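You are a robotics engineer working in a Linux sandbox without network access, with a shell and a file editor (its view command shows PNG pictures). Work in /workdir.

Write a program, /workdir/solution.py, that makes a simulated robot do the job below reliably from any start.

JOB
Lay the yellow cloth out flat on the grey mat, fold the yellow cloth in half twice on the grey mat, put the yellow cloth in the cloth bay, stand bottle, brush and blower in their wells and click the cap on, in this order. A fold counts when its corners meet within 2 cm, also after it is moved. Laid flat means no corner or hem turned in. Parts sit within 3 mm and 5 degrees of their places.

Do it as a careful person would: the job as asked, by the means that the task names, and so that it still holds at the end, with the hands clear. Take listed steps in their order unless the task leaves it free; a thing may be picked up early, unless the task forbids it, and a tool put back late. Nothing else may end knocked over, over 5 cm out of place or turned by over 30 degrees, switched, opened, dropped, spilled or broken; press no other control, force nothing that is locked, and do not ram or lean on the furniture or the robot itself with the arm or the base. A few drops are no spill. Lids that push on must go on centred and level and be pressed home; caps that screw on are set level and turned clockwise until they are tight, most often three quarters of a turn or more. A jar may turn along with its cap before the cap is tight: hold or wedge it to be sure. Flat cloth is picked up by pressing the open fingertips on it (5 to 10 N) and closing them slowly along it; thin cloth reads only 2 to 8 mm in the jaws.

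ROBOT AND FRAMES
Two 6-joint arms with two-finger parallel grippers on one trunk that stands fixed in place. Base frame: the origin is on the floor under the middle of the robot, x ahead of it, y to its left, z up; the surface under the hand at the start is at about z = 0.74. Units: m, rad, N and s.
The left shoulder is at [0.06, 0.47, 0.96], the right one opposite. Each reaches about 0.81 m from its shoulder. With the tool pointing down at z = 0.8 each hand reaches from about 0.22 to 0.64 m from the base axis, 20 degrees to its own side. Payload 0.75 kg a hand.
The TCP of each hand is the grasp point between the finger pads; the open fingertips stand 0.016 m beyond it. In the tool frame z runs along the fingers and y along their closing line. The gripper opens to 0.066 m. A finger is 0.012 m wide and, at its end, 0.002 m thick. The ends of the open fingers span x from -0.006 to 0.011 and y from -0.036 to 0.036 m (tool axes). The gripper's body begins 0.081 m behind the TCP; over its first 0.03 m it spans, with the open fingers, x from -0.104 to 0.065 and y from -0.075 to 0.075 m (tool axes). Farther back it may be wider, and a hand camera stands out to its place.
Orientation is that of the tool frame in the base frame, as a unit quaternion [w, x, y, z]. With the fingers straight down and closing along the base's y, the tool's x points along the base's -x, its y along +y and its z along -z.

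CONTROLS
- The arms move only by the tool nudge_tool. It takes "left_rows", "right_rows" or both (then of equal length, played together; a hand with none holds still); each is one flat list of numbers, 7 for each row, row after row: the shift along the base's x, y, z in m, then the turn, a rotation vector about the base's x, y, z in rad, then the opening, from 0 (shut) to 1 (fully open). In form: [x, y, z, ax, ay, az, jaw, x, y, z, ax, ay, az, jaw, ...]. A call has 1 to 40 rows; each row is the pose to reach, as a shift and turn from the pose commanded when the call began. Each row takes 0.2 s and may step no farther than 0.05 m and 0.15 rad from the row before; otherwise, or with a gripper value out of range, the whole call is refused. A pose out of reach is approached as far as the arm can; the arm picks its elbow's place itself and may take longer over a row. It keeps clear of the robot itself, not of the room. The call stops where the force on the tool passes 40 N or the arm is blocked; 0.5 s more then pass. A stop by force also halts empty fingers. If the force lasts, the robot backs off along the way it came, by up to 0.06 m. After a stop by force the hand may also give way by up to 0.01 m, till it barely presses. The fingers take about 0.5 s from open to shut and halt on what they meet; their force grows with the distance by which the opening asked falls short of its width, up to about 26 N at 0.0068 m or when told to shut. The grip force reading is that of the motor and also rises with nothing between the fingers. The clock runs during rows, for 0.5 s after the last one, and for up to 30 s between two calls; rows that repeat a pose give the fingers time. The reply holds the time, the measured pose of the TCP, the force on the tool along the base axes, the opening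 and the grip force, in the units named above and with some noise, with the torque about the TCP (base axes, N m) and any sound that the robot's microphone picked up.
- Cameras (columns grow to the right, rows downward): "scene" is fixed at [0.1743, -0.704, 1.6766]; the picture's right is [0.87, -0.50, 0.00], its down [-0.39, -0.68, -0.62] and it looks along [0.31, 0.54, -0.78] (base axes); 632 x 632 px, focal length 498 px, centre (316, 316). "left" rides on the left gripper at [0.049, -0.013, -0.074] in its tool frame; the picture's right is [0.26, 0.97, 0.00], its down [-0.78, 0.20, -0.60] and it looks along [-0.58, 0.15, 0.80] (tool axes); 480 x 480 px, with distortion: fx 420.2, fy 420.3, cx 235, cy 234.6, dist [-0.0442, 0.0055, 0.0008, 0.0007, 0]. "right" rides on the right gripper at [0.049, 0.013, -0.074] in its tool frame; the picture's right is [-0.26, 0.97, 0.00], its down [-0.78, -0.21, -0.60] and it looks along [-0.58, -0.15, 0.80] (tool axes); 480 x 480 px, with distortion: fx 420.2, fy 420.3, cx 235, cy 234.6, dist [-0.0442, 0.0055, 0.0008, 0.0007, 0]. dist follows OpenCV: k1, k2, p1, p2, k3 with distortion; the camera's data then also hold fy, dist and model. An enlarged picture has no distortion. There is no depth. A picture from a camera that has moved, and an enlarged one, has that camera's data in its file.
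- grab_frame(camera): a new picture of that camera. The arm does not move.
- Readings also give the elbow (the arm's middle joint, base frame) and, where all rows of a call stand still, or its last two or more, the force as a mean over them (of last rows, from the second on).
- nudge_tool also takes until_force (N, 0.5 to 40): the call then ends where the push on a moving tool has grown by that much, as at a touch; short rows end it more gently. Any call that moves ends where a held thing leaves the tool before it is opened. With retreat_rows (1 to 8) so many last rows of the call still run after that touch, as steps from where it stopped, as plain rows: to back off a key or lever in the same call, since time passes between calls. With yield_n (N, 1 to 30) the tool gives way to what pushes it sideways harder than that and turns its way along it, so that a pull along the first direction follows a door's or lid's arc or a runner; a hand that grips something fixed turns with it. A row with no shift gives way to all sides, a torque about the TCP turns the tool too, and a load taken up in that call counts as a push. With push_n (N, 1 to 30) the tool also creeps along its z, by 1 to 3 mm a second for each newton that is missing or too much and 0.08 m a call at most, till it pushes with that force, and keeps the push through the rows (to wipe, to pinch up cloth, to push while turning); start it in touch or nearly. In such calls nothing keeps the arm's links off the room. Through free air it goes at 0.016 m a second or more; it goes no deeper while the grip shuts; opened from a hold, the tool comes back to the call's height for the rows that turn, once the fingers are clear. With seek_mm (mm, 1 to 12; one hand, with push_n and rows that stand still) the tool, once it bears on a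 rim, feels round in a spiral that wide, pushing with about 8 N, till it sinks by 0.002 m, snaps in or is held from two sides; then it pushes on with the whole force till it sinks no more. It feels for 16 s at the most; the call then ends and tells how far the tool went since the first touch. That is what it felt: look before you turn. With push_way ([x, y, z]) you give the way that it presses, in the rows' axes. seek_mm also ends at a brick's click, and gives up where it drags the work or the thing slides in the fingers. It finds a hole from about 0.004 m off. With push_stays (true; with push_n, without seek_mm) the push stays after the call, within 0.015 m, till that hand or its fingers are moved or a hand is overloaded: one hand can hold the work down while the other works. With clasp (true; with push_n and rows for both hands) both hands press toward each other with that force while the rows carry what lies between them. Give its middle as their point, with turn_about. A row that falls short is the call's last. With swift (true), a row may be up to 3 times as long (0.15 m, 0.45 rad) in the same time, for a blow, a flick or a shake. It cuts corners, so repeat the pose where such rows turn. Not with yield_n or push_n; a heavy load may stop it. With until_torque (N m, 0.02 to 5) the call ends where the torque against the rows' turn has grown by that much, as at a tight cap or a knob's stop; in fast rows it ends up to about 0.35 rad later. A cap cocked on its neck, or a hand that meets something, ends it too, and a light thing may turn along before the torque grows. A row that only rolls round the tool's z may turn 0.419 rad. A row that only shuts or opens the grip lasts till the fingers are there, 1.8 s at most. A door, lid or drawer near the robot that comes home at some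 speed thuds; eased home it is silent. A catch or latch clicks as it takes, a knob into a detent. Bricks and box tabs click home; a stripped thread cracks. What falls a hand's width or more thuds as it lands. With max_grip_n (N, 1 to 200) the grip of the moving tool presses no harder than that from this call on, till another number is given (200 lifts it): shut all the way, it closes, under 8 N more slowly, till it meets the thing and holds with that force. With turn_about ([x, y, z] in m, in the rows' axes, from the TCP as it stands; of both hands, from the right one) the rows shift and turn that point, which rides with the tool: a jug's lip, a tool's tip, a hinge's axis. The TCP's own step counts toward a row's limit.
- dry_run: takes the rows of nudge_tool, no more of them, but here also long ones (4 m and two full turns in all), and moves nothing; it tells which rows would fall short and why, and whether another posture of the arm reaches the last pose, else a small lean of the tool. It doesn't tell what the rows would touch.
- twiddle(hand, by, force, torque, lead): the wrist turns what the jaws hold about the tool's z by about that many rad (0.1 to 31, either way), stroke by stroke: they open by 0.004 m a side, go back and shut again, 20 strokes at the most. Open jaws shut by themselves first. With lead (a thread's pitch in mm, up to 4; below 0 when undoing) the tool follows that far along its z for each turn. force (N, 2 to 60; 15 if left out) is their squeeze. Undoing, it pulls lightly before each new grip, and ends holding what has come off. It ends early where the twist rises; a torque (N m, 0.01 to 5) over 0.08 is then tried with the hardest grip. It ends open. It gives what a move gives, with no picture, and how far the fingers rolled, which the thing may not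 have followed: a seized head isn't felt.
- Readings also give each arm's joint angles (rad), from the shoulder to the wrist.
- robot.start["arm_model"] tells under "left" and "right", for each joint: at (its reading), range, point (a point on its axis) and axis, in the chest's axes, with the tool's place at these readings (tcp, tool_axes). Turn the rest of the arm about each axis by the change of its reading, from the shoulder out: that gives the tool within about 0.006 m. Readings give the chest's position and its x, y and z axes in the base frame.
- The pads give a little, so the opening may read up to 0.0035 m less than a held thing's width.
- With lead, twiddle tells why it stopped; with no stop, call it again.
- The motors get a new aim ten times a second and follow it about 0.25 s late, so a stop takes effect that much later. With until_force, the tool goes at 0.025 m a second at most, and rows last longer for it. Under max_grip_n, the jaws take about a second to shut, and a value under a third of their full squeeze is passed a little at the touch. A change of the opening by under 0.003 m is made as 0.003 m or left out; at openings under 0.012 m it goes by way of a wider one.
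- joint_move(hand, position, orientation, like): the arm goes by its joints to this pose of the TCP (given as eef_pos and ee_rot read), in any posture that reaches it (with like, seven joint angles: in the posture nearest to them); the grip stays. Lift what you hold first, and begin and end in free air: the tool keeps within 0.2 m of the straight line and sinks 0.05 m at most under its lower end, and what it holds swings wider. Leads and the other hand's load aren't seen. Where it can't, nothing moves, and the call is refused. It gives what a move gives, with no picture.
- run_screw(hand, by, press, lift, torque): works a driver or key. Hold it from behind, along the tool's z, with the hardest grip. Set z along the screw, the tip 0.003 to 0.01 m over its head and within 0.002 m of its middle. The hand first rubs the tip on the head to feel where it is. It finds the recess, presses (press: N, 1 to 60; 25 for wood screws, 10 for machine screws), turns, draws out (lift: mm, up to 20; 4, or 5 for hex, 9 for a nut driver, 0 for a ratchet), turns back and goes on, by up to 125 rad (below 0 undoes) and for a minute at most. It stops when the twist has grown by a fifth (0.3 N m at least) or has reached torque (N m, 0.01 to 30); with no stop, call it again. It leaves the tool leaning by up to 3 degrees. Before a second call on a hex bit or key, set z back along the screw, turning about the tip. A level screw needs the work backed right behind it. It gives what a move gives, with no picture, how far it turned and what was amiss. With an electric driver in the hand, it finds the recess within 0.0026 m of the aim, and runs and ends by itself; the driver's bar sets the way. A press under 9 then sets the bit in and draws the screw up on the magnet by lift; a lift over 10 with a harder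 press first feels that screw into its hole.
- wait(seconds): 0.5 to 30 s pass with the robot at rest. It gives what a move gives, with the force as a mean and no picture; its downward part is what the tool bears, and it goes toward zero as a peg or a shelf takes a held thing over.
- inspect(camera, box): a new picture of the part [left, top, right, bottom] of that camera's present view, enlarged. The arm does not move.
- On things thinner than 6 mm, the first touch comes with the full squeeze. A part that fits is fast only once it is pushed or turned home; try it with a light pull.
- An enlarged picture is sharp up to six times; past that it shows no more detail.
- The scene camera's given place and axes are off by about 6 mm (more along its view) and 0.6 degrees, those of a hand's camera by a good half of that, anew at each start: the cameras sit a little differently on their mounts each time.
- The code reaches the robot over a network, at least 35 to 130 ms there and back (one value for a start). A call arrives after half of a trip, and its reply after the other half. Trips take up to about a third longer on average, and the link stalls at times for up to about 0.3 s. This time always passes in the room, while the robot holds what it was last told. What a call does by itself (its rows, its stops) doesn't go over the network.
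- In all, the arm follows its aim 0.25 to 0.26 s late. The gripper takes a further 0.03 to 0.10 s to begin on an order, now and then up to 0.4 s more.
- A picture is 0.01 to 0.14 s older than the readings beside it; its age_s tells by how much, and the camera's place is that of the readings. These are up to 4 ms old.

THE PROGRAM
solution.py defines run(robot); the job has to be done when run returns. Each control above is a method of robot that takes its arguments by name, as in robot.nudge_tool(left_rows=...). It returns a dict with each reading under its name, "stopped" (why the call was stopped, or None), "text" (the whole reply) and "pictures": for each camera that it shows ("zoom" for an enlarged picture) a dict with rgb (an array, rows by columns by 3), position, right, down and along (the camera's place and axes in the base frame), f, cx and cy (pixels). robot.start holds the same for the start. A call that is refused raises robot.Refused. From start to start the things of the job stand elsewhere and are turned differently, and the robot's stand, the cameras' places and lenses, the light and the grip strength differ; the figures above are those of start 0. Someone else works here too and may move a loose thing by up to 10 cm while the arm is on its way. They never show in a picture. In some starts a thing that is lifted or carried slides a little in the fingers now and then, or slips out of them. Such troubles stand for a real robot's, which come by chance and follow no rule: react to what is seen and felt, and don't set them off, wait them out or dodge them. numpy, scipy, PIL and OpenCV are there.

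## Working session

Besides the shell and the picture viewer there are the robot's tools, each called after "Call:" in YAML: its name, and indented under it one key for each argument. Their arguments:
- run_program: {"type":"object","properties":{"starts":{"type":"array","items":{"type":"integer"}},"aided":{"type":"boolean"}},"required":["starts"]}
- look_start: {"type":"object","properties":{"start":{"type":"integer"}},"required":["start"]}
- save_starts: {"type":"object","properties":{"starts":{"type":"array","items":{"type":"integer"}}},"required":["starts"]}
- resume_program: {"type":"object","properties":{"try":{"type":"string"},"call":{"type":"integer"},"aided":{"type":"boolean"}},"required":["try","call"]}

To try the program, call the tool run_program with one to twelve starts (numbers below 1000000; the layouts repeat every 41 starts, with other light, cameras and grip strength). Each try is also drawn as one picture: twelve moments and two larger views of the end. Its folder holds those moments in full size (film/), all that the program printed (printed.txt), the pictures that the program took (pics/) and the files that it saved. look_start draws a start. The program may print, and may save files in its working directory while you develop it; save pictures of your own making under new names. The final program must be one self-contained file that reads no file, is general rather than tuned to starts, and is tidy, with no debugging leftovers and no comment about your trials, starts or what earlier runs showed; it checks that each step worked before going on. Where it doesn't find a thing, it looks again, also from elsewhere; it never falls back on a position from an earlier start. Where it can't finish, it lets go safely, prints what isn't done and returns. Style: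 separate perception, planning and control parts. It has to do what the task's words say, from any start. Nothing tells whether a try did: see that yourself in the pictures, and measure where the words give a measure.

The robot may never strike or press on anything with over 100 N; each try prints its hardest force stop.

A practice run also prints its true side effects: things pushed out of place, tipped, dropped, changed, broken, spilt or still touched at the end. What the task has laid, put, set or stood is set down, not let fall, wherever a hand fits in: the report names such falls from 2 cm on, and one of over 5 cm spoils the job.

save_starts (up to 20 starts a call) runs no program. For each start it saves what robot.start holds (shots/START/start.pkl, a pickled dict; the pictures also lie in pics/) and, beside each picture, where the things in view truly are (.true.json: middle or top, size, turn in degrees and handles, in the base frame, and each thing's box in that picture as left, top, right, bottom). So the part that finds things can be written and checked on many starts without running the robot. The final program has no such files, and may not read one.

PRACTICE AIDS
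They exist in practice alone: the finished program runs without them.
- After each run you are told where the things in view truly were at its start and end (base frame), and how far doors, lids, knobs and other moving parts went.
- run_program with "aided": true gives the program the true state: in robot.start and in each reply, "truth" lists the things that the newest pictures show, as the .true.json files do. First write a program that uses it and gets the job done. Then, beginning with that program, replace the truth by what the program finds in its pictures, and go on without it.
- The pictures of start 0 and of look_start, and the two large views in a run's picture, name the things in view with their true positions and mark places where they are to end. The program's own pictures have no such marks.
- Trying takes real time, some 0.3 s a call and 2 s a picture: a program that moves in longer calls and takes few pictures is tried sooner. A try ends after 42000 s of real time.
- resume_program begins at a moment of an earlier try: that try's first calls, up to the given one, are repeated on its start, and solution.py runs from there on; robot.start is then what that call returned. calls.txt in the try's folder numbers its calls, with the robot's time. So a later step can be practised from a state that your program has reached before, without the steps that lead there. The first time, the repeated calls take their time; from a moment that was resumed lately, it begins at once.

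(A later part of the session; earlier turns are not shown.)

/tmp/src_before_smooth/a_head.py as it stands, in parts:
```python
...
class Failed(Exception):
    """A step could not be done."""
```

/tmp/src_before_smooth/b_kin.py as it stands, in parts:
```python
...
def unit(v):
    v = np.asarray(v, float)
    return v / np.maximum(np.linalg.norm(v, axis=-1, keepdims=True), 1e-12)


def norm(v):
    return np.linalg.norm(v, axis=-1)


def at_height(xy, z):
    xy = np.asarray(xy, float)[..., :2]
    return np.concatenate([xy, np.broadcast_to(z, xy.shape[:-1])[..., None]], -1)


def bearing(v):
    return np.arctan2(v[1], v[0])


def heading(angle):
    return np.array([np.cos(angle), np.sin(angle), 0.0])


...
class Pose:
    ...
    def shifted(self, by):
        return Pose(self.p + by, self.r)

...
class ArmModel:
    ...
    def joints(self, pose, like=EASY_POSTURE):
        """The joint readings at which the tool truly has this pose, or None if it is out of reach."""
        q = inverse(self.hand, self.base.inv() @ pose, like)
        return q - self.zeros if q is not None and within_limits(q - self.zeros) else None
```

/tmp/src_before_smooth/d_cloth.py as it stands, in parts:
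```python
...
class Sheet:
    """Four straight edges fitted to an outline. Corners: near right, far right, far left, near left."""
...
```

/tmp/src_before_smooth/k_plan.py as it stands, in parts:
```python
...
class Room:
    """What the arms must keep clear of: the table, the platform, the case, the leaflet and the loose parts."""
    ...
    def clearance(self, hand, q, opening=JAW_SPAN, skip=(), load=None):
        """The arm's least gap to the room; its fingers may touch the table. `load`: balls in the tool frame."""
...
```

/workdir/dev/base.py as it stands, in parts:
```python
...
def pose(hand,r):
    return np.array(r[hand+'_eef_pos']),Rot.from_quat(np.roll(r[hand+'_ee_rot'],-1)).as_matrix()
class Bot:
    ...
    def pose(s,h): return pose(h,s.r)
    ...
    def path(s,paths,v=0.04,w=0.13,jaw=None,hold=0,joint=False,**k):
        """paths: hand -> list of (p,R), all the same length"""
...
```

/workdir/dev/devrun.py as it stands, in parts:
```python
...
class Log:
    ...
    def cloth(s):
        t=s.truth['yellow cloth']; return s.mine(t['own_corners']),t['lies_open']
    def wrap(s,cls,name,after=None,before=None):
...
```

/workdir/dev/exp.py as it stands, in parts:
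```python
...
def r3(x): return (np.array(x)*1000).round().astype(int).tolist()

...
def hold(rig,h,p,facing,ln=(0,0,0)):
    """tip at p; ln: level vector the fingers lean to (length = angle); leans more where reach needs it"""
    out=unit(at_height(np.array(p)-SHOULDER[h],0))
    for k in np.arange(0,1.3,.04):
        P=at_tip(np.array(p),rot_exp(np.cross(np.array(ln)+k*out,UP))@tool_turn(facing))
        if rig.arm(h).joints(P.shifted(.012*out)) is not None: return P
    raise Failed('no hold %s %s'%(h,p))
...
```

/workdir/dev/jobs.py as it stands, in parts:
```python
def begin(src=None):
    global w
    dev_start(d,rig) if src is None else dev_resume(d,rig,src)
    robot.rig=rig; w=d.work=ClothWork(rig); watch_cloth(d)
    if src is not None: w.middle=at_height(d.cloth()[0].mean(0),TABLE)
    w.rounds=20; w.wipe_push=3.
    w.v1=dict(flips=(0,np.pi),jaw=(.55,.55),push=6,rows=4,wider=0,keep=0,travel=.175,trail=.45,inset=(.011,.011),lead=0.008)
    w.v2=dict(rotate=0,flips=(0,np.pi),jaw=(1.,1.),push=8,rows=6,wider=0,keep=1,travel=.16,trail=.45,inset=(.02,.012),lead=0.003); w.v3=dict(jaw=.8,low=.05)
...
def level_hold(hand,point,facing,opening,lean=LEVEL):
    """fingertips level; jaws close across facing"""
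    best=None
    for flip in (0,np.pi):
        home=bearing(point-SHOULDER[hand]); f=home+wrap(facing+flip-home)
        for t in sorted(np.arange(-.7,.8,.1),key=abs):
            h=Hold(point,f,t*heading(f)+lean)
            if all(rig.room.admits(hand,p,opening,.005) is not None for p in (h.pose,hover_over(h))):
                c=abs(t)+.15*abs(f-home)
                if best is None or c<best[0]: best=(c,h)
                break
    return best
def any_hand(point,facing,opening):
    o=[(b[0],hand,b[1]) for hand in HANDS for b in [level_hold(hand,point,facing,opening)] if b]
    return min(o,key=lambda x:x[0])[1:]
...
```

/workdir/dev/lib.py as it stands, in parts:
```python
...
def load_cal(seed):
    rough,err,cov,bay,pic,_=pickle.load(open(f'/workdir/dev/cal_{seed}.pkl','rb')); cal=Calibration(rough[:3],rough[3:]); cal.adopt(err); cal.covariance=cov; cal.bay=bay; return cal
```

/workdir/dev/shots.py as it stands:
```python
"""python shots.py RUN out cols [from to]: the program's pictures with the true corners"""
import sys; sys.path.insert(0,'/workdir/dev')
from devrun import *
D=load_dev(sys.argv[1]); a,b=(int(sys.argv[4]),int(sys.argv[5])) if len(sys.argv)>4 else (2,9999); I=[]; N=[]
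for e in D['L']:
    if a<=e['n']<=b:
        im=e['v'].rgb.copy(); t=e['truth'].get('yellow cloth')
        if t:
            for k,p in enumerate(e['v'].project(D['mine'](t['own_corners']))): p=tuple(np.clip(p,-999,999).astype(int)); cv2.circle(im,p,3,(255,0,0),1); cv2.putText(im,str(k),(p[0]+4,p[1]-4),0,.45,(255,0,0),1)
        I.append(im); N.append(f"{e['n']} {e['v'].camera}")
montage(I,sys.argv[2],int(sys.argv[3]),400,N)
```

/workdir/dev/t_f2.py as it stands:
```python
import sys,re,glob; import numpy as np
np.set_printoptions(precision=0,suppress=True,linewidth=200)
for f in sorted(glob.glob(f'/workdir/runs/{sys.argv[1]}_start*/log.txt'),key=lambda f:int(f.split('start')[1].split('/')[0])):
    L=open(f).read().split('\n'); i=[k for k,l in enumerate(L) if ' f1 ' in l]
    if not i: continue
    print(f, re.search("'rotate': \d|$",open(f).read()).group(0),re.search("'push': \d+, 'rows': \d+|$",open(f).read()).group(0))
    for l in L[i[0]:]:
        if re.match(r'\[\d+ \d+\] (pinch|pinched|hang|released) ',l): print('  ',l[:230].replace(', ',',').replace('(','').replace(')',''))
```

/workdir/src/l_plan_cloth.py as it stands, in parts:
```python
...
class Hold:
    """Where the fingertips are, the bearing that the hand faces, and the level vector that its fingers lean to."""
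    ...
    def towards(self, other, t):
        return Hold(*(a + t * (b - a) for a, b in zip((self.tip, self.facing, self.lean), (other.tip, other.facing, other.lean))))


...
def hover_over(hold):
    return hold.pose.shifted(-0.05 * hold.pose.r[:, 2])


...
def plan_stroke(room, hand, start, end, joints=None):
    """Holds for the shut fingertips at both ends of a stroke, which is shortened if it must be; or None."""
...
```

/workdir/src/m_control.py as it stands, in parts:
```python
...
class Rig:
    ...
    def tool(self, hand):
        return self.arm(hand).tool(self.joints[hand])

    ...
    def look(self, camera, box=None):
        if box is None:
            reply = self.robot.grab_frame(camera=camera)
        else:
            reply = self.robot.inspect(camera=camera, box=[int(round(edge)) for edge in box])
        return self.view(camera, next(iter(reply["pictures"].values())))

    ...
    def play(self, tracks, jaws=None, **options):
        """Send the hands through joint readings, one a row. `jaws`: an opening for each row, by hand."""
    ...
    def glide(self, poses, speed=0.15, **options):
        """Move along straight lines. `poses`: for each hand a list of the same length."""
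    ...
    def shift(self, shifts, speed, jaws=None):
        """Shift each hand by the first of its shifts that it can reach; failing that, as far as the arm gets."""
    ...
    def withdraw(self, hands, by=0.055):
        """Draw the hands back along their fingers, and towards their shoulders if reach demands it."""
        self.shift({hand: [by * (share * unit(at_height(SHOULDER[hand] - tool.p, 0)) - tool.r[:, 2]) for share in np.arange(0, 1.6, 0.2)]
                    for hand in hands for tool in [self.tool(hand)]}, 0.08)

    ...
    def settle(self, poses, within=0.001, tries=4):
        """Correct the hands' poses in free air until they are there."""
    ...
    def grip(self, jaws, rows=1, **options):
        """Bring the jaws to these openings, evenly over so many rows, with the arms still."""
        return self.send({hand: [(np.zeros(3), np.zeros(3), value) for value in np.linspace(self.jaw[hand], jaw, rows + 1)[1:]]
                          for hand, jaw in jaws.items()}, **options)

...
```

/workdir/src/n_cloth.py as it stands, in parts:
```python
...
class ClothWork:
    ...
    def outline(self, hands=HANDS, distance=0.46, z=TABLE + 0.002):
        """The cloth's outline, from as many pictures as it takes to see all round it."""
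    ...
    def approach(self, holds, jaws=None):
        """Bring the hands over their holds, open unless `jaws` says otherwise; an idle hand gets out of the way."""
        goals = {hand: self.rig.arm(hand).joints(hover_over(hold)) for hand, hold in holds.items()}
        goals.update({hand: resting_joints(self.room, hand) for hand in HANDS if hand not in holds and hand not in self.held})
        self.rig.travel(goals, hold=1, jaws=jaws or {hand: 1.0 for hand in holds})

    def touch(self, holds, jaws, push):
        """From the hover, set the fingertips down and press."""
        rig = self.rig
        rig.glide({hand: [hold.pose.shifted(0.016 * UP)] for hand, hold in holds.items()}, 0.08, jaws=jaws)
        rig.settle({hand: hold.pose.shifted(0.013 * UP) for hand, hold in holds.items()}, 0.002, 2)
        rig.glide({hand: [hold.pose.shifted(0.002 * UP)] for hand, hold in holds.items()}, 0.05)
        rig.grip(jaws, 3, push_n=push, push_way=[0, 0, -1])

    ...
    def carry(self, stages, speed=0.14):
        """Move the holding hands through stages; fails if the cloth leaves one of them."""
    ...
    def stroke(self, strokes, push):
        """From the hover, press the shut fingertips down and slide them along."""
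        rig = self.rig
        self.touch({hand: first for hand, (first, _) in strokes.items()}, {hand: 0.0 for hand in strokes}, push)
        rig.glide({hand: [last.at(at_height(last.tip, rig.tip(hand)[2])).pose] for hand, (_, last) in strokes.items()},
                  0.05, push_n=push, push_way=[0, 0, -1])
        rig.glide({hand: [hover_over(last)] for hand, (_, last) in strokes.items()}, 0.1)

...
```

```bash
cd /workdir; python dev/t_f1.py 029 2>&1 | cut -c1-200; python dev/t_f2.py 029 2>/dev/null | cut -c1-230 | head -40; ls runs
```

```text
  3 l side 306 lead aim  16 got  19 inset   8 open 0.0022 moved near  17 far -11 | hang near 157 far 126 diff  31 dx  13 | final top-bottom [ 18. -32.   4.]
  3 r side 290 lead aim  10 got  14 inset  11 open 0.0028 moved near   9 far -13 | hang near 152 far 105 diff  47 dx  28 | final top-bottom [ 33. -25.   4.]
  7 l side 288 lead aim   9 got  11 inset  13 open 0.0021 moved near  22 far -16 | hang near 163 far 116 diff  47 dx  -1 | final top-bottom [  3. -36.   0.]
  7 r side 307 lead aim   8 got  13 inset  17 open 0.0023 moved near  10 far -12 | hang near 149 far 116 diff  33 dx  -1 | final top-bottom [  1. -26.   3.]
 11 l side 308 lead aim  10 got  11 inset  15 open 0.0024 moved near  27 far -15 | hang near 145 far 131 diff  14 dx  14 | final top-bottom [15. -6.  3.]
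 11 r side 310 lead aim   6 got   9 inset  15 open 0.0024 moved near  13 far -13 | hang near 152 far 121 diff  31 dx  17 | final top-bottom [ 14. -25.  -2.]
 13 l side 307 lead aim   8 got  10 inset  12 open 0.0024 moved near  11 far -11 | hang near 153 far 132 diff  21 dx -20 | final top-bottom [-20. -12. -11.]
 13 r side 311 lead aim  10 got  12 inset  12 open 0.0071 moved near  15 far -13 | hang near 150 far 122 diff  28 dx -14 | final top-bottom [-10. -24.   8.]
 16 l side 306 lead aim   8 got   9 inset  12 open 0.0023 moved near  13 far -22 | hang near 155 far 128 diff  27 dx -13 | final top-bottom [ -9. -23.   1.]
 16 r side 300 lead aim   7 got  13 inset  15 open 0.0025 moved near   9 far  -8 | hang near 153 far 125 diff  28 dx -12 | final top-bottom [-12. -10.   7.]
 24 l side 307 lead aim  10 got  12 inset   9 open 0.0022 moved near  12 far -16 | hang near 159 far 133 diff  26 dx  -7 | final top-bottom [ -4. -20.   3.]
 24 r side 300 lead aim  11 got  14 inset  10 open 0.0088 moved near  11 far -11 | hang near 149 far 118 diff  31 dx -11 | final top-bottom [-11. -27.   4.]
 32 l side 312 lead aim  10 got  10 inset  11 open 0.0024 moved near  12 far -18 | hang near 160 far 135 diff  25 dx   4 | final top-bottom [  3. -26.  14.]
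 32 r side 294 lead aim   0 got   5 inset  12 open 0.0022 moved near  13 far -12 | hang near 136 far 120 diff  16 dx   6 | final top-bottom [  0. -22.   7.]
 36 l side 311 lead aim   8 got  13 inset  14 open 0.0025 moved near  18 far -13 | hang near 156 far 131 diff  25 dx -13 | final top-bottom [-10. -21.   4.]
 36 r side 280 lead aim  17 got  22 inset   1 open 0.0078 moved near   9 far -11 | hang near 152 far 108 diff  44 dx -17 | final top-bottom [-15.   7.   5.]
 37 l side 293 lead aim  13 got  16 inset   9 open 0.0021 moved near  13 far -10 | hang near 154 far 120 diff  34 dx  13 | final top-bottom [ 18. -31.   8.]
 37 r side 283 lead aim  -0 got   5 inset  10 open 0.0024 moved near   6 far  -7 | hang near 140 far 119 diff  21 dx  12 | final top-bottom [ 15. -18.   2.]
/workdir/runs/029_start3/log.txt 'rotate': 1 'push': 8, 'rows': 4
   [298 512] pinch {'l': [464,-14,740],-1.51,0.4,1.0,'r': [472,-151,740],-1.51,0.2,1.0} [[625,-37,745],[592,-12,741],[300,-1,741],[318,-33,745]],0.53
   [304 525] pinched {'l': 1,106,[468,-20,744],0.0028,'r': 1,167,[479,-147,743],0.0064} [[617,-32,744],[573,-9,741],[336,-1,741],[345,-36,744]],0.46
/workdir/runs/029_start7/log.txt 'rotate': 0 'push': 8, 'rows': 12
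   [276 453] pinch {'l': [462,-22,740],-1.66,0.5,1.0,'r': [451,-148,740],1.48,0.5,1.0} [[616,-33,745],[304,-24,751],[302,12,751],[615,-7,742]],0.52
   [282 480] pinched {'l': 2,132,[466,-28,744],0.0046,'r': 1,173,[457,-144,744],0.0042} [[612,-45,744],[332,-25,752],[339,8,753],[612,-18,741]],0.44
   [285 485] hang {'l': 1,146,[574,-17,906],0.0044,'r': 1,180,[574,-143,908],0.004} [[587,-33,760],[559,-38,762],[567,-13,754],[592,-9,756]],0.06
   [289 492] released [[561,-26,747],[535,-23,741],[554,1,744],[559,0,750]],0.27
   [292 496] pinch edge [[561,-26,747],[535,-23,741],[554,1,744],[559,0,750]],0.27
   [299 508] pinched {'r': 1,120,[482,-120,744],0.0034} [[559,-15,746],[534,-12,741],[552,12,744],[557,11,749]],0.25
   [302 516] released [[551,-312,758],[530,-306,753],[549,-286,756],[549,-285,764]],0.28
/workdir/runs/029_start11/log.txt 'rotate': 0 'push': 12, 'rows': 4
   [190 324] pinch {'l': [451,-34,740],-1.54,0.5,1.0,'r': [455,-164,740],-1.54,0.1,1.0} [[613,-36,746],[300,-29,744],[285,-23,741],[599,-11,748]],0.53
   [196 338] pinched {'l': 1,121,[457,-41,745],0.0,'r': 0,174,[461,-157,743],0.0068} [[615,-75,747],[337,-26,744],[325,-11,741],[619,-53,748]],0.45
/workdir/runs/029_start13/log.txt 'rotate': 1 'push': 12, 'rows': 4
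   [196 333] pinch {'l': [457,-27,740],-1.55,0.5,1.0,'r': [459,-160,740],-1.55,0.1,1.0} [[616,-5,741],[606,-29,749],[291,-32,747],[311,-19,758]],0.53
   [202 351] pinched {'l': 3,117,[462,-33,745],0.0082,'r': 1,180,[463,-158,743],0.0082} [[592,-3,741],[594,-35,749],[321,-32,744],[346,-19,758]],0.45
   [205 360] hang {'l': 1,137,[397,70,905],0.0024,'r': 1,172,[526,64,898],0.0031} [[463,5,741],[415,107,774],[411,40,765],[479,-11,742]],0.15
   [209 367] released [[465,-5,741],[412,29,755],[413,-28,741],[495,-41,741]],0.25
   [212 372] pinch edge [[465,-5,741],[412,29,754],[413,-28,741],[495,-41,741]],0.25
   [220 385] pinched {'r': 3,63,[490,-88,742],0.0031} [[465,2,741],[398,39,751],[410,-8,741],[491,-25,741]],0.25
   [223 395] released [[435,-334,804],[374,-389,762],[382,-388,753],[446,-345,755]],0.29
/workdir/runs/029_start16/log.txt 'rotate': 0 'push': 12, 'rows': 12
   [320 540] pinch {'l': [405,-21,740],-1.57,0.2,1.0,'r': [404,-146,740],-1.57,0.6,1.0} [[239,-23,742],[248,0,741],[563,-7,741],[551,-17,748]],0.5
   [326 552] pinched {'l': 3,117,[411,-26,745],0.0086,'r': 3,168,[409,-141,746],0.0043} [[270,-18,743],[278,-1,741],[541,-13,741],[528,-22,747]],0.41
   [329 558] hang {'l': 3,105,[514,-52,900],0.0035,'r': 3,169,[517,-171,904],0.0031} [[496,-51,761],[526,-43,771],[534,-43,767],[536,-42,798]],0.09
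   [333 566] released [[452,-26,741],[462,-31,748],[472,-30,748],[457,-35,752]],0.27
   [336 572] pinch edge [[452,-26,741],[462,-31,748],[472,-30,748],[457,-35,752]],0.27
   [343 584] pinched {'r': 3,128,[403,-143,743],0.0066} [[450,-15,741],[461,-19,748],[469,-19,747],[453,-26,752]],0.26
   [346 593] released [[392,-328,741],[399,-330,752],[512,-460,755],[494,-471,760]],0.34
/workdir/runs/029_start24/log.txt 'rotate': 0 'push': 8, 'rows': 4
   [291 484] pinch {'l': [462,-29,740],-1.59,0.6,1.0,'r': [459,-160,740],-1.59,0.0,1.0} [[614,-8,746],[603,-35,750],[299,-33,750],[303,-13,747]],0.5
   [297 498] pinched {'l': 1,123,[468,-34,745],0.0032,'r': 1,165,[462,-156,742],0.0036} [[601,-18,744],[590,-52,750],[325,-42,749],[333,-19,747]],0.44
   [300 504] hang {'l': 1,123,[575,-19,907],0.003,'r': 1,162,[573,-142,904],0.0036} [[574,3,775],[594,-34,786],[558,-22,770],[572,-18,759]],0.08
   [304 511] released [[534,11,745],[529,-26,758],[525,-18,741],[542,-17,750]],0.28
   [307 516] pinch edge [[534,11,745],[529,-26,758],[525,-18,741],[542,-17,750]],0.28
   [314 528] pinched {'r': 1,119,[468,-119,744],0.0078} [[524,26,745],[522,-14,757],[518,-4,741],[536,-1,750]],0.26
   [317 537] released [[544,-327,758],[535,-368,766],[529,-339,753],[549,-348,762]],0.27
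/workdir/runs/029_start32/log.txt 'rotate': 1 'push': 8, 'rows': 4
   [266 446] pinch {'l': [409,-24,740],-1.58,0.3,1.0,'r': [408,-158,740],-1.58,0.4,1.0} [[245,-4,741],[560,-6,741],[560,-28,748],[248,-30,755]],0.53
004_start0
005_start2
005_start24
005_start3
006_start2
006_start24
007_start20
008_start20
009_start3
009_start38
009_start7
009_start9
010_start16
010_start2
010_start24
010_start3
010_start38
010_start7
011_start2
012_start2
013_start2
014_start2
015_start2
016_start2
017_start2
018_start2
019_start10
019_start11
019_start13
019_start16
019_start19
019_start2
019_start24
019_start3
019_start32
019_start36
019_start37
019_start7
020_start10
020_start11
020_start13
020_start16
020_start19
020_start2
020_start24
020_start3
020_start32
020_start36
020_start37
020_start7
021_start2
022_start2
023_start2
024_start2
025_start2
026_start2
027_start2
028_start2
029_start10
029_start11
029_start13
029_start16
029_start19
029_start2
029_start24
029_start3
029_start32
029_start36
029_start37
029_start7
030_start2
031_start2
```

```bash
cd /workdir; cat >> dev/jobs.py <<'E'
def moved(C0): return r3(d.cloth()[0]-C0)
def rub(point,by,push=3.,hand=None,z=0.):
    """drag with shut fingertips"""
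    hd,h=any_hand(at_height(point,TABLE+z),bearing(by)+np.pi/2,0.)
    w.approach({hd:h},{hd:0.}); C0=d.cloth()[0]
    if push: w.touch({hd:h},{hd:0.},push)
    else:
        rig.glide({hd:[h.pose.shifted(.012*UP)]},.08); rig.settle({hd:h.pose.shifted(.01*UP)},.001,2); rig.glide({hd:[h.pose]},.02,hold=1)
    t0=rig.tip(hd); d.P(' down',hd,r3(t0),moved(C0)); C1=d.cloth()[0]
    rig.glide({hd:[rig.tool(hd).shifted(by)]},.03,**(dict(push_n=push,push_way=[0,0,-1]) if push else {}))
    d.P(' rubbed',r3(rig.tip(hd)-t0),moved(C1)); rig.look(hd)
    rig.withdraw([hd],.04); d.P(' left',moved(C1),r3(d.cloth()[0])); rig.look(hd)
E
cat > queue/2_a.py <<'E'
begin(2); C=d.cloth()[0]; d.P(r3(C))
rub(C[1]+[-.025,-.025,0],np.array([0,.018,0]),3.)
rub(C[2]+[.025,-.025,0],np.array([-.018,0,0]),0,z=.002)
E
grep -n "Resum\|resume" -m2 runs/030_start2/*.txt | head; head -3 runs/030_start2/log.txt
```

```text
[6 152] outline area 0.49 ([[628, -47, 741], [619, -37, 745], [309, -14, 749], [311, -23, 741]], 0.48) [((0.71), 3, 131), ((1.0), 0, 133), ((0.5), 3, 3)]
[6 152]    sheet [311, 151, 320, 150] ragged 13 blunt [2, 2, 14, 8] true sides [14, 311, 12, 318]
[7 157] pinch {'l': ([470, -38, 740], (-1.62), (0.7), 1.0), 'r': ([464, -156, 740], (-1.62), (0.0), 1.0)} ([[628, -47, 741], [619, -37, 745], [309, -14, 749], [311, -23, 741]], 0.48)
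```

Call:
resume_program:
  try: "023_start2"
  call: 90
  aided: true

```text
start 2: the program ran to its end; ended at 148 s after 1 calls; force stops 0; side effects: none; picture: runs/032_start2/film.png
truly, at the start (base frame, m): yellow cloth middle [0.498, 0.123, 0.76], its own corners [[0.409, 0.2, 0.75], [0.433, 0.126, 0.741], [0.521, 0.012, 0.742], [0.519, 0.205, 0.752]], 24% lying open; cloth bay top [0.473, -0.47, 0.752], turned -90.0 degrees; screen cleaner bottle middle [0.323, -0.343, 0.799], turned 158.0 degrees; red vent brush middle [0.329, -0.498, 0.79], turned -90.0 degrees; black dust blower middle [0.329, -0.565, 0.798], turned -90.0 degrees; blue spray cap middle [0.329, -0.44, 0.762], turned -90.0 degrees; cleaning board middle [0.467, -0.47, 0.744], turned -90.0 degrees; blue cleaning case middle [0.502, -0.47, 0.762], turned -90.0 degrees; white lead plug middle [0.596, -0.643, 0.752], turned 0.0 degrees
truly, at the end (base frame, m): yellow cloth middle [0.457, -0.097, 0.744], its own corners [[0.622, -0.046, 0.741], [0.613, -0.036, 0.745], [0.303, -0.013, 0.749], [0.305, -0.022, 0.741]], 48% lying open; grey mat top [0.485, -0.12, 0.74], turned -90.0 degrees; cloth bay top [0.473, -0.47, 0.752], turned -90.0 degrees; screen cleaner bottle middle [0.323, -0.343, 0.799], turned 158.0 degrees; red vent brush middle [0.329, -0.498, 0.79], turned -90.0 degrees; black dust blower middle [0.329, -0.565, 0.798], turned -90.0 degrees; blue spray cap middle [0.329, -0.44, 0.762], turned -90.0 degrees
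/workdir/queue/2_a.py 12:20:48
[148] [[626, -43, 741], [617, -33, 745], [307, -11, 749], [309, -20, 741]]
[148] ERR [('job.py', 2), ('jobs.py', 64), ('jobs.py', 43)] ValueError('min() iterable argument is empty')
real 1
```

```bash
cd /workdir; sed -i 's/    hd,h=any_hand(at_height(point,TABLE+z),bearing(by)+np.pi\/2,0.)/    p=at_height(point,TABLE+z); hd=min(HANDS,key=lambda x:norm(p-SHOULDER[x])); h=plan_stroke(rig.room,hd,p,p+by)[0]/' dev/jobs.py; mv queue/2_a.py.taken queue/2_a.py
```

```text
(no output)
```

Call:
resume_program:
  try: "023_start2"
  call: 90
  aided: true

```text
start 2: the program ran to its end; ended at 172 s after 20 calls; force stops 0; side effects: none; picture: runs/033_start2/film.png
truly, at the start (base frame, m): yellow cloth middle [0.498, 0.123, 0.76], its own corners [[0.409, 0.2, 0.75], [0.433, 0.126, 0.741], [0.521, 0.012, 0.742], [0.519, 0.205, 0.752]], 24% lying open; cloth bay top [0.473, -0.47, 0.752], turned -90.0 degrees; screen cleaner bottle middle [0.323, -0.343, 0.799], turned 158.0 degrees; red vent brush middle [0.329, -0.498, 0.79], turned -90.0 degrees; black dust blower middle [0.329, -0.565, 0.798], turned -90.0 degrees; blue spray cap middle [0.329, -0.44, 0.762], turned -90.0 degrees; cleaning board middle [0.467, -0.47, 0.744], turned -90.0 degrees; blue cleaning case middle [0.502, -0.47, 0.762], turned -90.0 degrees; white lead plug middle [0.596, -0.643, 0.752], turned 0.0 degrees
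truly, at the end (base frame, m): yellow cloth middle [0.452, -0.088, 0.744], its own corners [[0.611, -0.021, 0.742], [0.602, -0.012, 0.744], [0.29, -0.016, 0.749], [0.293, -0.025, 0.741]], 49% lying open; grey mat top [0.485, -0.12, 0.74], turned -90.0 degrees; cloth bay top [0.473, -0.47, 0.752], turned -90.0 degrees; screen cleaner bottle middle [0.323, -0.343, 0.799], turned 158.0 degrees; red vent brush middle [0.329, -0.498, 0.79], turned -90.0 degrees; black dust blower middle [0.329, -0.565, 0.798], turned -90.0 degrees; blue spray cap middle [0.329, -0.44, 0.762], turned -90.0 degrees
/workdir/queue/2_a.py 12:21:32
[148] [[626, -43, 741], [617, -33, 745], [307, -11, 749], [309, -20, 741]]
[156]  down right [594, -53, 744] [[4, 6, 0], [4, 6, -1], [3, 1, 0], [3, 1, 0]]
[158]  rubbed [1, 14, 0] [[1, 17, 0], [0, 16, 0], [0, -2, 0], [1, -2, 0]]
[159]  left [[-4, 14, 0], [-4, 13, 0], [0, -2, 0], [1, -2, 0]] [[626, -23, 741], [617, -14, 744], [310, -12, 749], [313, -21, 741]]
[169]  down right [334, -34, 746] [[0, 0, 0], [0, 0, 0], [0, 0, 0], [0, 0, 0]]
[170]  rubbed [-20, -1, -3] [[-10, 5, 1], [-11, 4, 0], [-15, -4, 2], [-16, -1, 0]]
[172]  left [[-11, 5, 1], [-11, 5, 0], [-16, -2, 0], [-16, -2, 0]] [[615, -18, 742], [606, -9, 744], [294, -14, 749], [297, -23, 741]]
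real 95
```

```bash
cd /workdir; cat >> dev/jobs.py <<'E'
def mirror(v,way): return v-2*(v@way)*way
def finger_side(hold,way): return np.sign(hold.pose.r[:,1]@way)
def jaw_slide(plans,rows,still=1):
    """plans: hand -> (way to the finger that stays, last jaw, added lean at the end)"""
    T={};J={}
    for hand,(way,last,lean) in plans.items():
        s=Hold.of(hand,rig.tool(hand)); side=finger_side(s,way); j0=max(rig.jaw[hand],rig.opening[hand]/JAW_SPAN)
        pivot=s.tip+side*j0*JAW_SPAN/2*s.pose.r[:,1]; T[hand]=[]; J[hand]=[]
        for t in np.minimum(1,np.arange(1,rows+still+1)/rows):
            h=s.at(s.tip,s.lean+t*lean); J[hand].append(j0+t*(last-j0))
            h=h.at(pivot-side*max(J[hand][-1]*JAW_SPAN,.003)/2*h.pose.r[:,1]); T[hand].append(rig.arm(hand).joints(h.pose,rig.joints[hand]))
        T[hand]=np.array(T[hand])
    return rig.play(T,J)
def plan_hook(hand,corner,way,side,L,alphas,turn_ok=True):
    """side: outward along the hem"""
    for a in alphas:
        out=-np.cos(a)*way+np.sin(a)*side
        P=corner+.010*way-.010*side; edge=P+out*.010/np.cos(a) ; E=edge-L*out; width=L+.006
        b=level_hold(hand,at_height(E+width/2*out,TABLE),bearing(out)+np.pi/2,width)
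        if b: return b[1],E,out,width/JAW_SPAN
    raise Failed('hook out of reach')
def classic(C,T,way,L=.038,alphas=np.radians([0,10,20,30,45]),push=6.,power=1.5,rows=6,tag=''):
    """C, T: corners and targets by hand"""
    def show(what):
        K=d.cloth()[0]; o=[]
        for h in HANDS:
            e=K[idx[h]]-K[tid[h]]; o.append((h[0],r3([e@way,e@sides[h],e[2]])))
        d.P(tag,what,o,'target moved',[r3((K[tid[h]]-K0[tid[h]])[:2]) for h in HANDS],[rig.opening[h] for h in HANDS])
    K0=d.cloth()[0]; idx={h:norm(K0-C[h]).argmin() for h in HANDS}; tid={h:norm(K0-T[h]).argmin() for h in HANDS}
    across=unit(at_height(C['left']-C['right'],0)); sides={'left':across,'right':-across}
    P={h:plan_hook(h,C[h],way,sides[h],L,alphas) for h in HANDS}
    d.P('alpha',[round(np.degrees(np.arcsin(P[h][2]@sides[h]))) for h in HANDS],'lean',[round(norm(P[h][0].lean),2) for h in HANDS],'facing',[round(P[h][0].facing,2) for h in HANDS])
    holds={h:P[h][0] for h in HANDS}; w.approach(holds); w.touch(holds,{h:P[h][3] for h in HANDS},push)
    K=d.cloth()[0]; E={}
    for h in HANDS:
        t=rig.tool(h); E[h]=rig.tip(h)+finger_side(holds[h],-P[h][2])*rig.opening[h]/2*t.r[:,1]
    off={h:at_height(K[idx[h]]-E[h],0) for h in HANDS}; d.P('offsets',[r3(off[h]) for h in HANDS])
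    jaw_slide({h:(-P[h][2],0.,LEVEL) for h in HANDS},rows,2); w.held={h:0. for h in HANDS}
    K=d.cloth()[0]; d.P('hooked',[(r3(K[idx[h]]-rig.tip(h)),r3(rig.tip(h)-E[h]),rig.opening[h]) for h in HANDS]); [rig.look(h) for h in HANDS]
    first=w.holds(); out2={h:mirror(P[h][2],way) for h in HANDS}
    def ends():
        K=d.cloth()[0]
        return {h:Hold(at_height(K[tid[h]]-mirror(off[h],way),TABLE+.002),first[h].facing+wrap(bearing(-out2[h])-bearing(P[h][2]))) for h in HANDS}
    last=ends(); stages=[]
    for a in np.linspace(0,np.pi,11)[1:-1]:
        s=.5-.5*np.sign(np.cos(a))*abs(np.cos(a))**(2/power); z=np.sin(a)**(2/power)
        stages.append({h:(lambda x:x.at(x.tip+.45*z*norm(last[h].tip-first[h].tip)*UP))(first[h].towards(last[h],s)) for h in HANDS})
    w.carry(stages,.1); show('over'); [rig.look(h) for h in HANDS]
    last=ends(); rig.glide({h:[last[h].pose.shifted(.008*UP)] for h in HANDS},.05); rig.settle({h:last[h].pose.shifted(.006*UP) for h in HANDS},.002,2)
    rig.grip({h:0. for h in HANDS},4,push_n=4,push_way=[0,0,-1]); show('pressed'); d.P('  at',[r3(rig.tip(h)-last[h].tip) for h in HANDS])
    jaw_slide({h:(-out2[h],.6,.1*out2[h]) for h in HANDS},4); w.held={}; show('opened'); [rig.look(h) for h in HANDS]
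    rig.shift({h:[.035*UP] for h in HANDS},.08); show('lifted'); [rig.look(h) for h in HANDS]
    return last,out2,show
def plough(starts,outs,show,push=5.,gap=.002):
    holds={h:Hold(starts[h].tip,starts[h].facing,.12*outs[h]) for h in starts}
    rig.glide({h:[x.pose.shifted(.035*UP)] for h,x in holds.items()},.1,jaws={h:.1 for h in holds})
    w.touch(holds,{h:.1 for h in holds},push)
    jaw_slide({h:(-outs[h],1.,(gap/JAW_SPAN-.12)*outs[h]) for h in holds},7); show('ploughed'); [rig.look(h) for h in holds]
    rig.shift({h:[.05*UP] for h in holds},.08); show('left'); [rig.look(h) for h in holds]
def named():
    K=d.cloth()[0]; c=K.mean(0); f=lambda sx,sy:K[((K-c)@[sx,sy,0]).argmax()]
    return {'left':f(1,1),'right':f(1,-1)},{'left':f(-1,1),'right':f(-1,-1)}
E
cat > queue/2_a.py <<'E'
begin(2); d.P(r3(d.cloth()[0])); F,N=named(); way=unit(at_height(N['left']+N['right']-F['left']-F['right'],0))
last,out2,show=classic(F,N,way)
plough({h:last[h].at(last[h].tip-.012*out2[h]) for h in HANDS},out2,show)
w.middle=d.cloth()[0].mean(0)+.08*AHEAD; w.outline(distance=.38)
E
```

```text
(no output)
```

Call:
resume_program:
  try: "013_start2"
  call: 64
  aided: true

```text
start 2: the program ran to its end; ended at 103 s after 1 calls; force stops 0; side effects: none; picture: runs/034_start2/film.png
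truly, at the start (base frame, m): yellow cloth middle [0.498, 0.123, 0.76], its own corners [[0.409, 0.2, 0.75], [0.433, 0.126, 0.741], [0.521, 0.012, 0.742], [0.519, 0.205, 0.752]], 24% lying open; cloth bay top [0.473, -0.47, 0.752], turned -90.0 degrees; screen cleaner bottle middle [0.323, -0.343, 0.799], turned 158.0 degrees; red vent brush middle [0.329, -0.498, 0.79], turned -90.0 degrees; black dust blower middle [0.329, -0.565, 0.798], turned -90.0 degrees; blue spray cap middle [0.329, -0.44, 0.762], turned -90.0 degrees; cleaning board middle [0.467, -0.47, 0.744], turned -90.0 degrees; blue cleaning case middle [0.502, -0.47, 0.762], turned -90.0 degrees; white lead plug middle [0.596, -0.643, 0.752], turned 0.0 degrees
truly, at the end (base frame, m): yellow cloth middle [0.454, -0.116, 0.742], its own corners [[0.309, -0.286, 0.741], [0.613, -0.255, 0.743], [0.595, 0.049, 0.752], [0.287, 0.027, 0.744]], 98% lying open; grey mat top [0.485, -0.12, 0.74], turned -90.0 degrees; cloth bay top [0.473, -0.47, 0.752], turned -90.0 degrees; screen cleaner bottle middle [0.323, -0.343, 0.799], turned 158.0 degrees; red vent brush middle [0.329, -0.498, 0.79], turned -90.0 degrees; black dust blower middle [0.329, -0.565, 0.798], turned -90.0 degrees; blue spray cap middle [0.329, -0.44, 0.762], turned -90.0 degrees
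/workdir/queue/2_a.py 12:36:49
[103] [[314, -284, 741], [618, -252, 743], [599, 52, 752], [291, 29, 744]]
[103] ERR [('job.py', 2), ('jobs.py', 103), ('jobs.py', 93)] Failed('hook out of reach')
real 1
```

```bash
cd /workdir; cat > /tmp/t.py <<'E'
import sys; sys.path.insert(0,'/workdir/dev')
from devrun import *
cal=load_cal(2); room=Room(cal); print(r3(room.leaflet.p))
for a in (0,20,45,60):
  for t in (.4,.5,.6,.7,.8):
    out=heading(np.radians(a+4)); f=bearing(out)-np.pi/2; h=Hold([.585,.04,TABLE],f,t*heading(f)); arm=cal.arm['left']
    r=[]
    for p in (h.pose,hover_over(h)):
        q=arm.joints(p); far=arm.joints(p.shifted(0.016*unit(at_height(p.p-SHOULDER['left'],0))))
        r.append(None if q is None else (round(q[4],2),far is not None,r3(room.clearance('left',q,.044))))
    print(a,t,r)
E
python /tmp/t.py
```

```text
[615, -116, 0]
0 0.4 [None, None]
0 0.5 [None, None]
0 0.6 [None, (np.float64(1.06), False, -2)]
0 0.7 [None, (np.float64(0.98), False, -4)]
0 0.8 [None, (np.float64(0.93), True, -7)]
20 0.4 [None, (np.float64(1.08), False, 23)]
20 0.5 [None, (np.float64(0.86), True, 26)]
20 0.6 [(np.float64(0.73), False, 4), (np.float64(0.7), True, 29)]
20 0.7 [(np.float64(0.6), False, 5), (np.float64(0.58), True, 30)]
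20 0.8 [(np.float64(0.52), True, 6), (np.float64(0.51), True, 31)]
45 0.4 [None, (np.float64(0.93), True, 39)]
45 0.5 [(np.float64(0.74), False, 10), (np.float64(0.7), True, 42)]
45 0.6 [(np.float64(0.53), True, 10), (np.float64(0.48), True, 45)]
45 0.7 [(np.float64(0.33), True, 11), (np.float64(0.28), True, 47)]
45 0.8 [(np.float64(0.15), True, 11), (np.float64(0.09), True, 49)]
60 0.4 [None, (np.float64(0.97), False, 46)]
60 0.5 [(np.float64(0.78), False, 15), (np.float64(0.74), True, 50)]
60 0.6 [(np.float64(0.58), False, 15), (np.float64(0.55), True, 53)]
60 0.7 [(np.float64(0.42), True, 15), (np.float64(0.38), True, 56)]
60 0.8 [(np.float64(0.29), True, 16), (np.float64(0.27), True, 58)]
```

```bash
cd /workdir; sed -i 's/^    if src is not None: w.middle=/    if src==2: rig.room.leaflet=Pose([.76,0,0],rot_z(np.radians(-5)))\n&/' dev/jobs.py; sed -i 's/np.arange(-.7,.8,.1),key=abs/np.arange(-.85,.9,.05),key=abs/' dev/jobs.py; mv queue/2_a.py.taken queue/2_a.py
```

```text
(no output)
```

Call:
resume_program:
  try: "013_start2"
  call: 64
  aided: true

```text
start 2: the program ran to its end; ended at 144 s after 40 calls; force stops 0; side effects: none; picture: runs/035_start2/film.png
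truly, at the start (base frame, m): yellow cloth middle [0.498, 0.123, 0.76], its own corners [[0.409, 0.2, 0.75], [0.433, 0.126, 0.741], [0.521, 0.012, 0.742], [0.519, 0.205, 0.752]], 24% lying open; cloth bay top [0.473, -0.47, 0.752], turned -90.0 degrees; screen cleaner bottle middle [0.323, -0.343, 0.799], turned 158.0 degrees; red vent brush middle [0.329, -0.498, 0.79], turned -90.0 degrees; black dust blower middle [0.329, -0.565, 0.798], turned -90.0 degrees; blue spray cap middle [0.329, -0.44, 0.762], turned -90.0 degrees; cleaning board middle [0.467, -0.47, 0.744], turned -90.0 degrees; blue cleaning case middle [0.502, -0.47, 0.762], turned -90.0 degrees; white lead plug middle [0.596, -0.643, 0.752], turned 0.0 degrees
truly, at the end (base frame, m): yellow cloth middle [0.37, -0.123, 0.744], its own corners [[0.307, -0.284, 0.741], [0.344, -0.278, 0.751], [0.35, 0.028, 0.751], [0.288, 0.028, 0.744]], 47% lying open; grey mat top [0.485, -0.12, 0.74], turned -90.0 degrees; cloth bay top [0.473, -0.47, 0.752], turned -90.0 degrees; screen cleaner bottle middle [0.323, -0.343, 0.799], turned 158.0 degrees; red vent brush middle [0.329, -0.498, 0.79], turned -90.0 degrees; black dust blower middle [0.329, -0.565, 0.798], turned -90.0 degrees; blue spray cap middle [0.329, -0.44, 0.762], turned -90.0 degrees; cleaning board middle [0.467, -0.47, 0.744], turned -90.0 degrees
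/workdir/queue/2_a.py 12:39:56
[103] [[314, -284, 741], [618, -252, 743], [599, 52, 752], [291, 29, 744]]
[103] alpha [22, -2] lean [np.float64(0.75), np.float64(0.25)] facing [np.float64(-1.14), np.float64(1.66)]
[114] offsets [[34, 23, 0], [37, -9, 0]]
[117] hooked [([1, -4, 1], [3, 3, 0], 0.0023), ([3, -11, -2], [4, 0, 0], 0.0062)]
[121]  over [('l', [-40, -23, 6]), ('r', [-44, -2, 16])] target moved [[9, 3], [7, 4]] [0.0023, 0.0023]
[125]  pressed [('l', [-39, -24, 2]), ('r', [-44, -3, 4])] target moved [[5, 4], [0, 3]] [0.0023, 0.0023]
[125]   at [[0, -1, 7], [0, 2, 2]]
[127]  opened [('l', [-43, -19, -1]), ('r', [-41, -5, 7])] target moved [[0, 3], [-2, 3]] [0.0398, 0.0398]
[128]  lifted [('l', [-63, -14, 12]), ('r', [-50, -3, 8])] target moved [[-1, 3], [-3, 3]] [0.0398, 0.0394]
[137]  ploughed [('l', [-59, -4, 5]), ('r', [-35, -5, 11])] target moved [[1, 0], [2, 2]] [0.0659, 0.0659]
[138]  left [('l', [-62, -4, 7]), ('r', [-37, -4, 10])] target moved [[1, 1], [-2, 2]] [0.0655, 0.0659]
real 220
```

```bash
cd /workdir; python dev/shots.py 035_start2 /tmp/s.png 4
```

```text
(no output)
```

View /tmp/s.png

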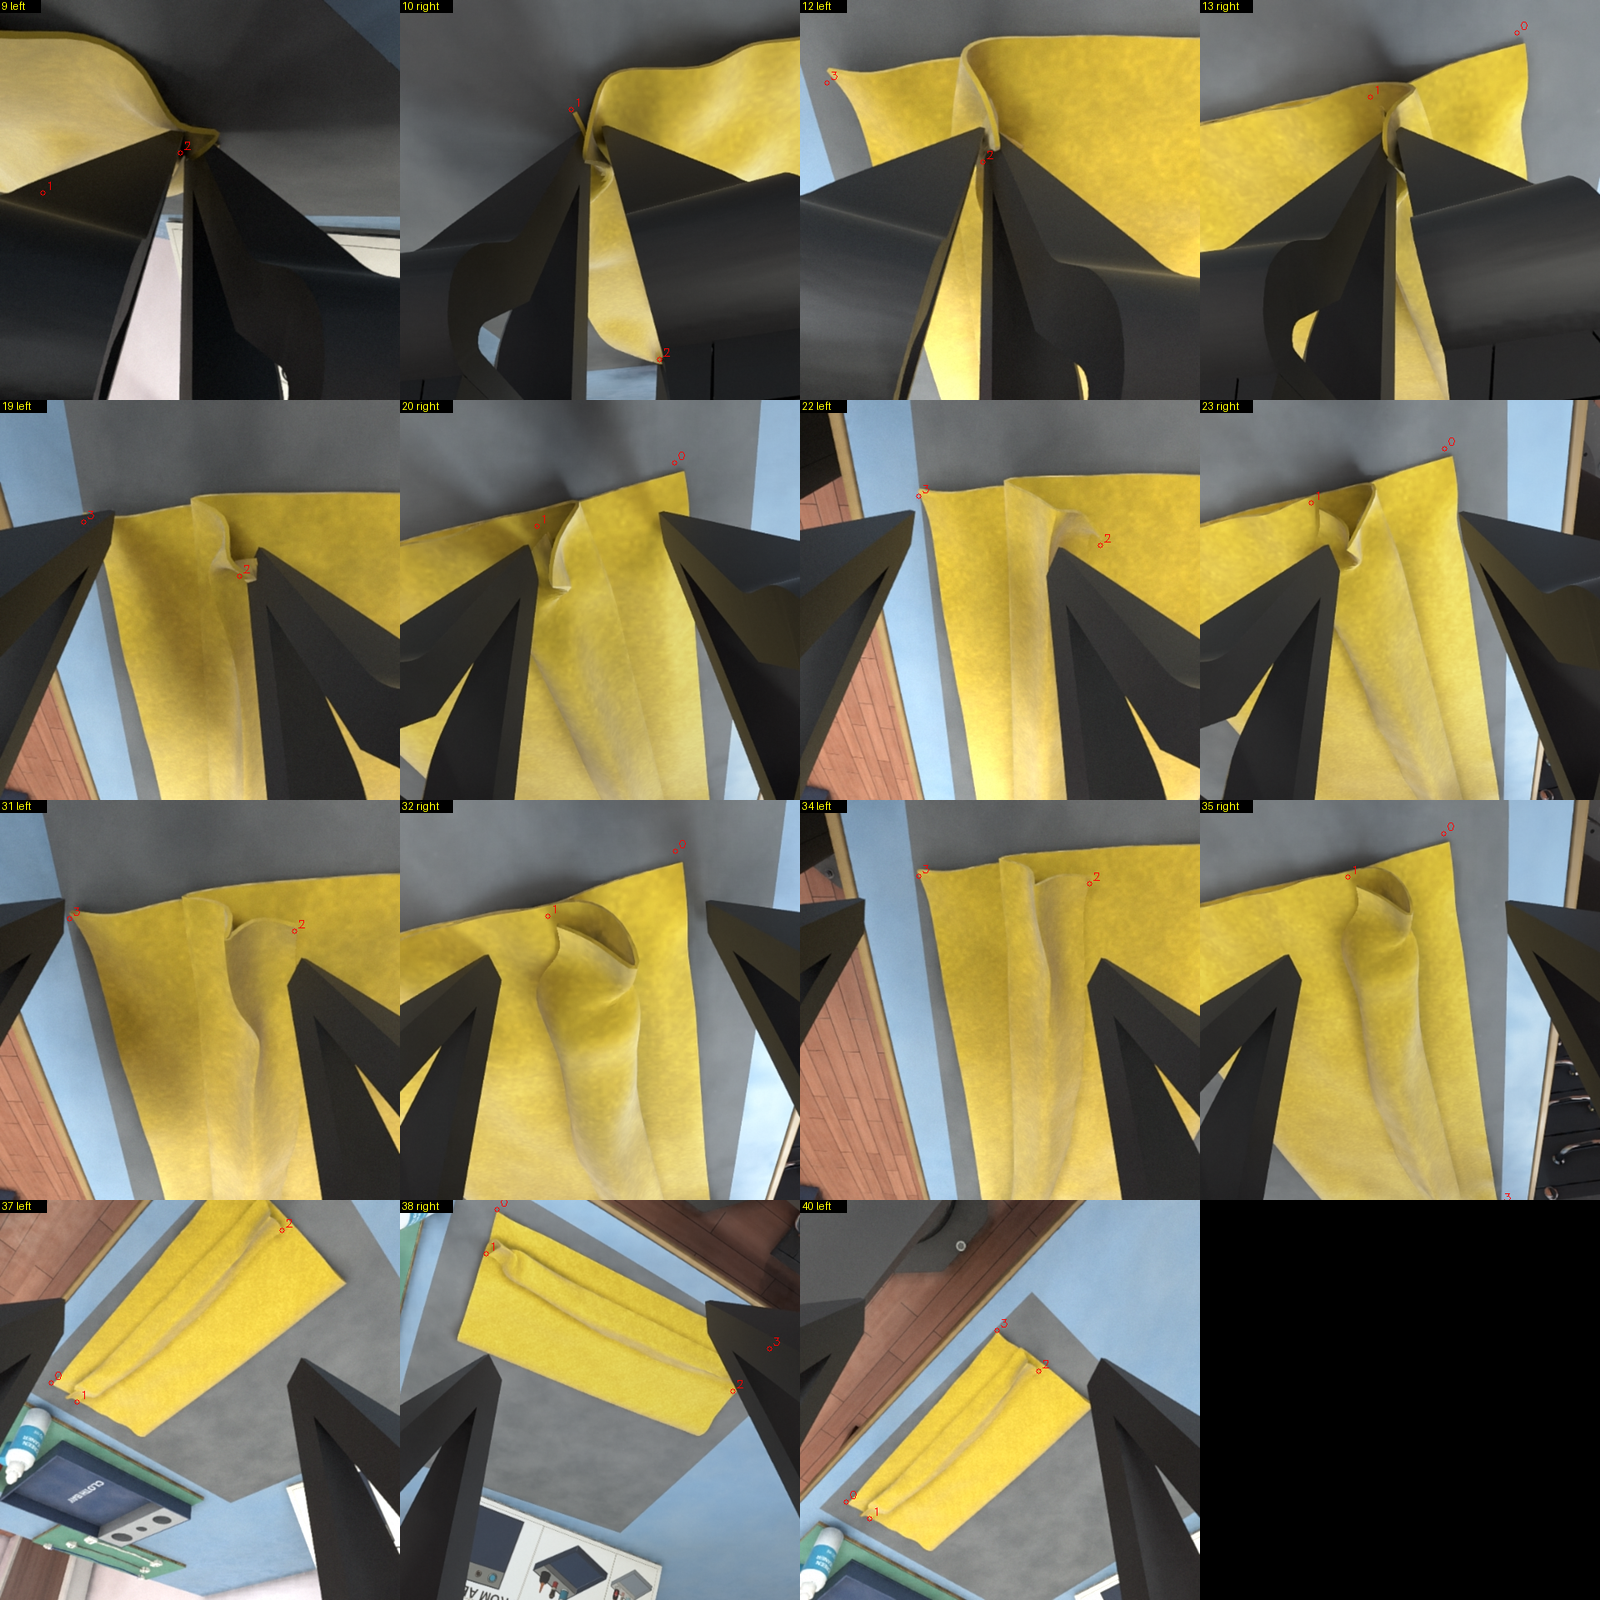

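```bash
cd /workdir; cat >> dev/jobs.py <<'E'
def drag2(points,goals,push=4.):
    S={h:plan_stroke(rig.room,h,at_height(points[h],TABLE),at_height(goals[h],TABLE)) for h in points}
    w.approach({h:s[0] for h,s in S.items()},{h:0. for h in S}); w.stroke(S,push)
E
cat > queue/2_a.py <<'E'
begin(2); C=d.cloth()[0]
P={'right':C[0]+[-.04,-.035,0],'left':C[3]+[.04,-.035,0]}
drag2(P,{'right':[.555,.04,0],'left':[.555-norm(P['right']-P['left']),.04,0]})
w.middle=np.array([.44,0,TABLE]); o=w.outline(distance=.38); d.P(r3(d.cloth()[0]),r3(Sheet(o).corners),d.n)
E
```

```text
(no output)
```

Call:
resume_program:
  try: "023_start2"
  call: 90
  aided: true

```text
start 2: the program ran to its end; ended at 172 s after 14 calls; force stops 0; side effects: none; picture: runs/036_start2/film.png
truly, at the start (base frame, m): yellow cloth middle [0.498, 0.123, 0.76], its own corners [[0.409, 0.2, 0.75], [0.433, 0.126, 0.741], [0.521, 0.012, 0.742], [0.519, 0.205, 0.752]], 24% lying open; cloth bay top [0.473, -0.47, 0.752], turned -90.0 degrees; screen cleaner bottle middle [0.323, -0.343, 0.799], turned 158.0 degrees; red vent brush middle [0.329, -0.498, 0.79], turned -90.0 degrees; black dust blower middle [0.329, -0.565, 0.798], turned -90.0 degrees; blue spray cap middle [0.329, -0.44, 0.762], turned -90.0 degrees; cleaning board middle [0.467, -0.47, 0.744], turned -90.0 degrees; blue cleaning case middle [0.502, -0.47, 0.762], turned -90.0 degrees; white lead plug middle [0.596, -0.643, 0.752], turned 0.0 degrees
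truly, at the end (base frame, m): yellow cloth middle [0.417, -0.004, 0.744], its own corners [[0.587, 0.029, 0.741], [0.579, 0.04, 0.745], [0.274, 0.1, 0.749], [0.275, 0.09, 0.741]], 50% lying open; grey mat top [0.485, -0.12, 0.74], turned -90.0 degrees; cloth bay top [0.473, -0.47, 0.752], turned -90.0 degrees; screen cleaner bottle middle [0.323, -0.343, 0.799], turned 158.0 degrees; red vent brush middle [0.329, -0.498, 0.79], turned -90.0 degrees; black dust blower middle [0.329, -0.565, 0.798], turned -90.0 degrees; blue spray cap middle [0.329, -0.44, 0.762], turned -90.0 degrees; cleaning board middle [0.467, -0.47, 0.744], turned -90.0 degrees
/workdir/queue/2_a.py 12:46:55
[172] [[591, 32, 741], [583, 43, 745], [277, 98, 749], [278, 88, 741]] [[274, -47, 740], [572, -102, 740], [589, 49, 740], [273, 103, 740]] 14
real 87
```

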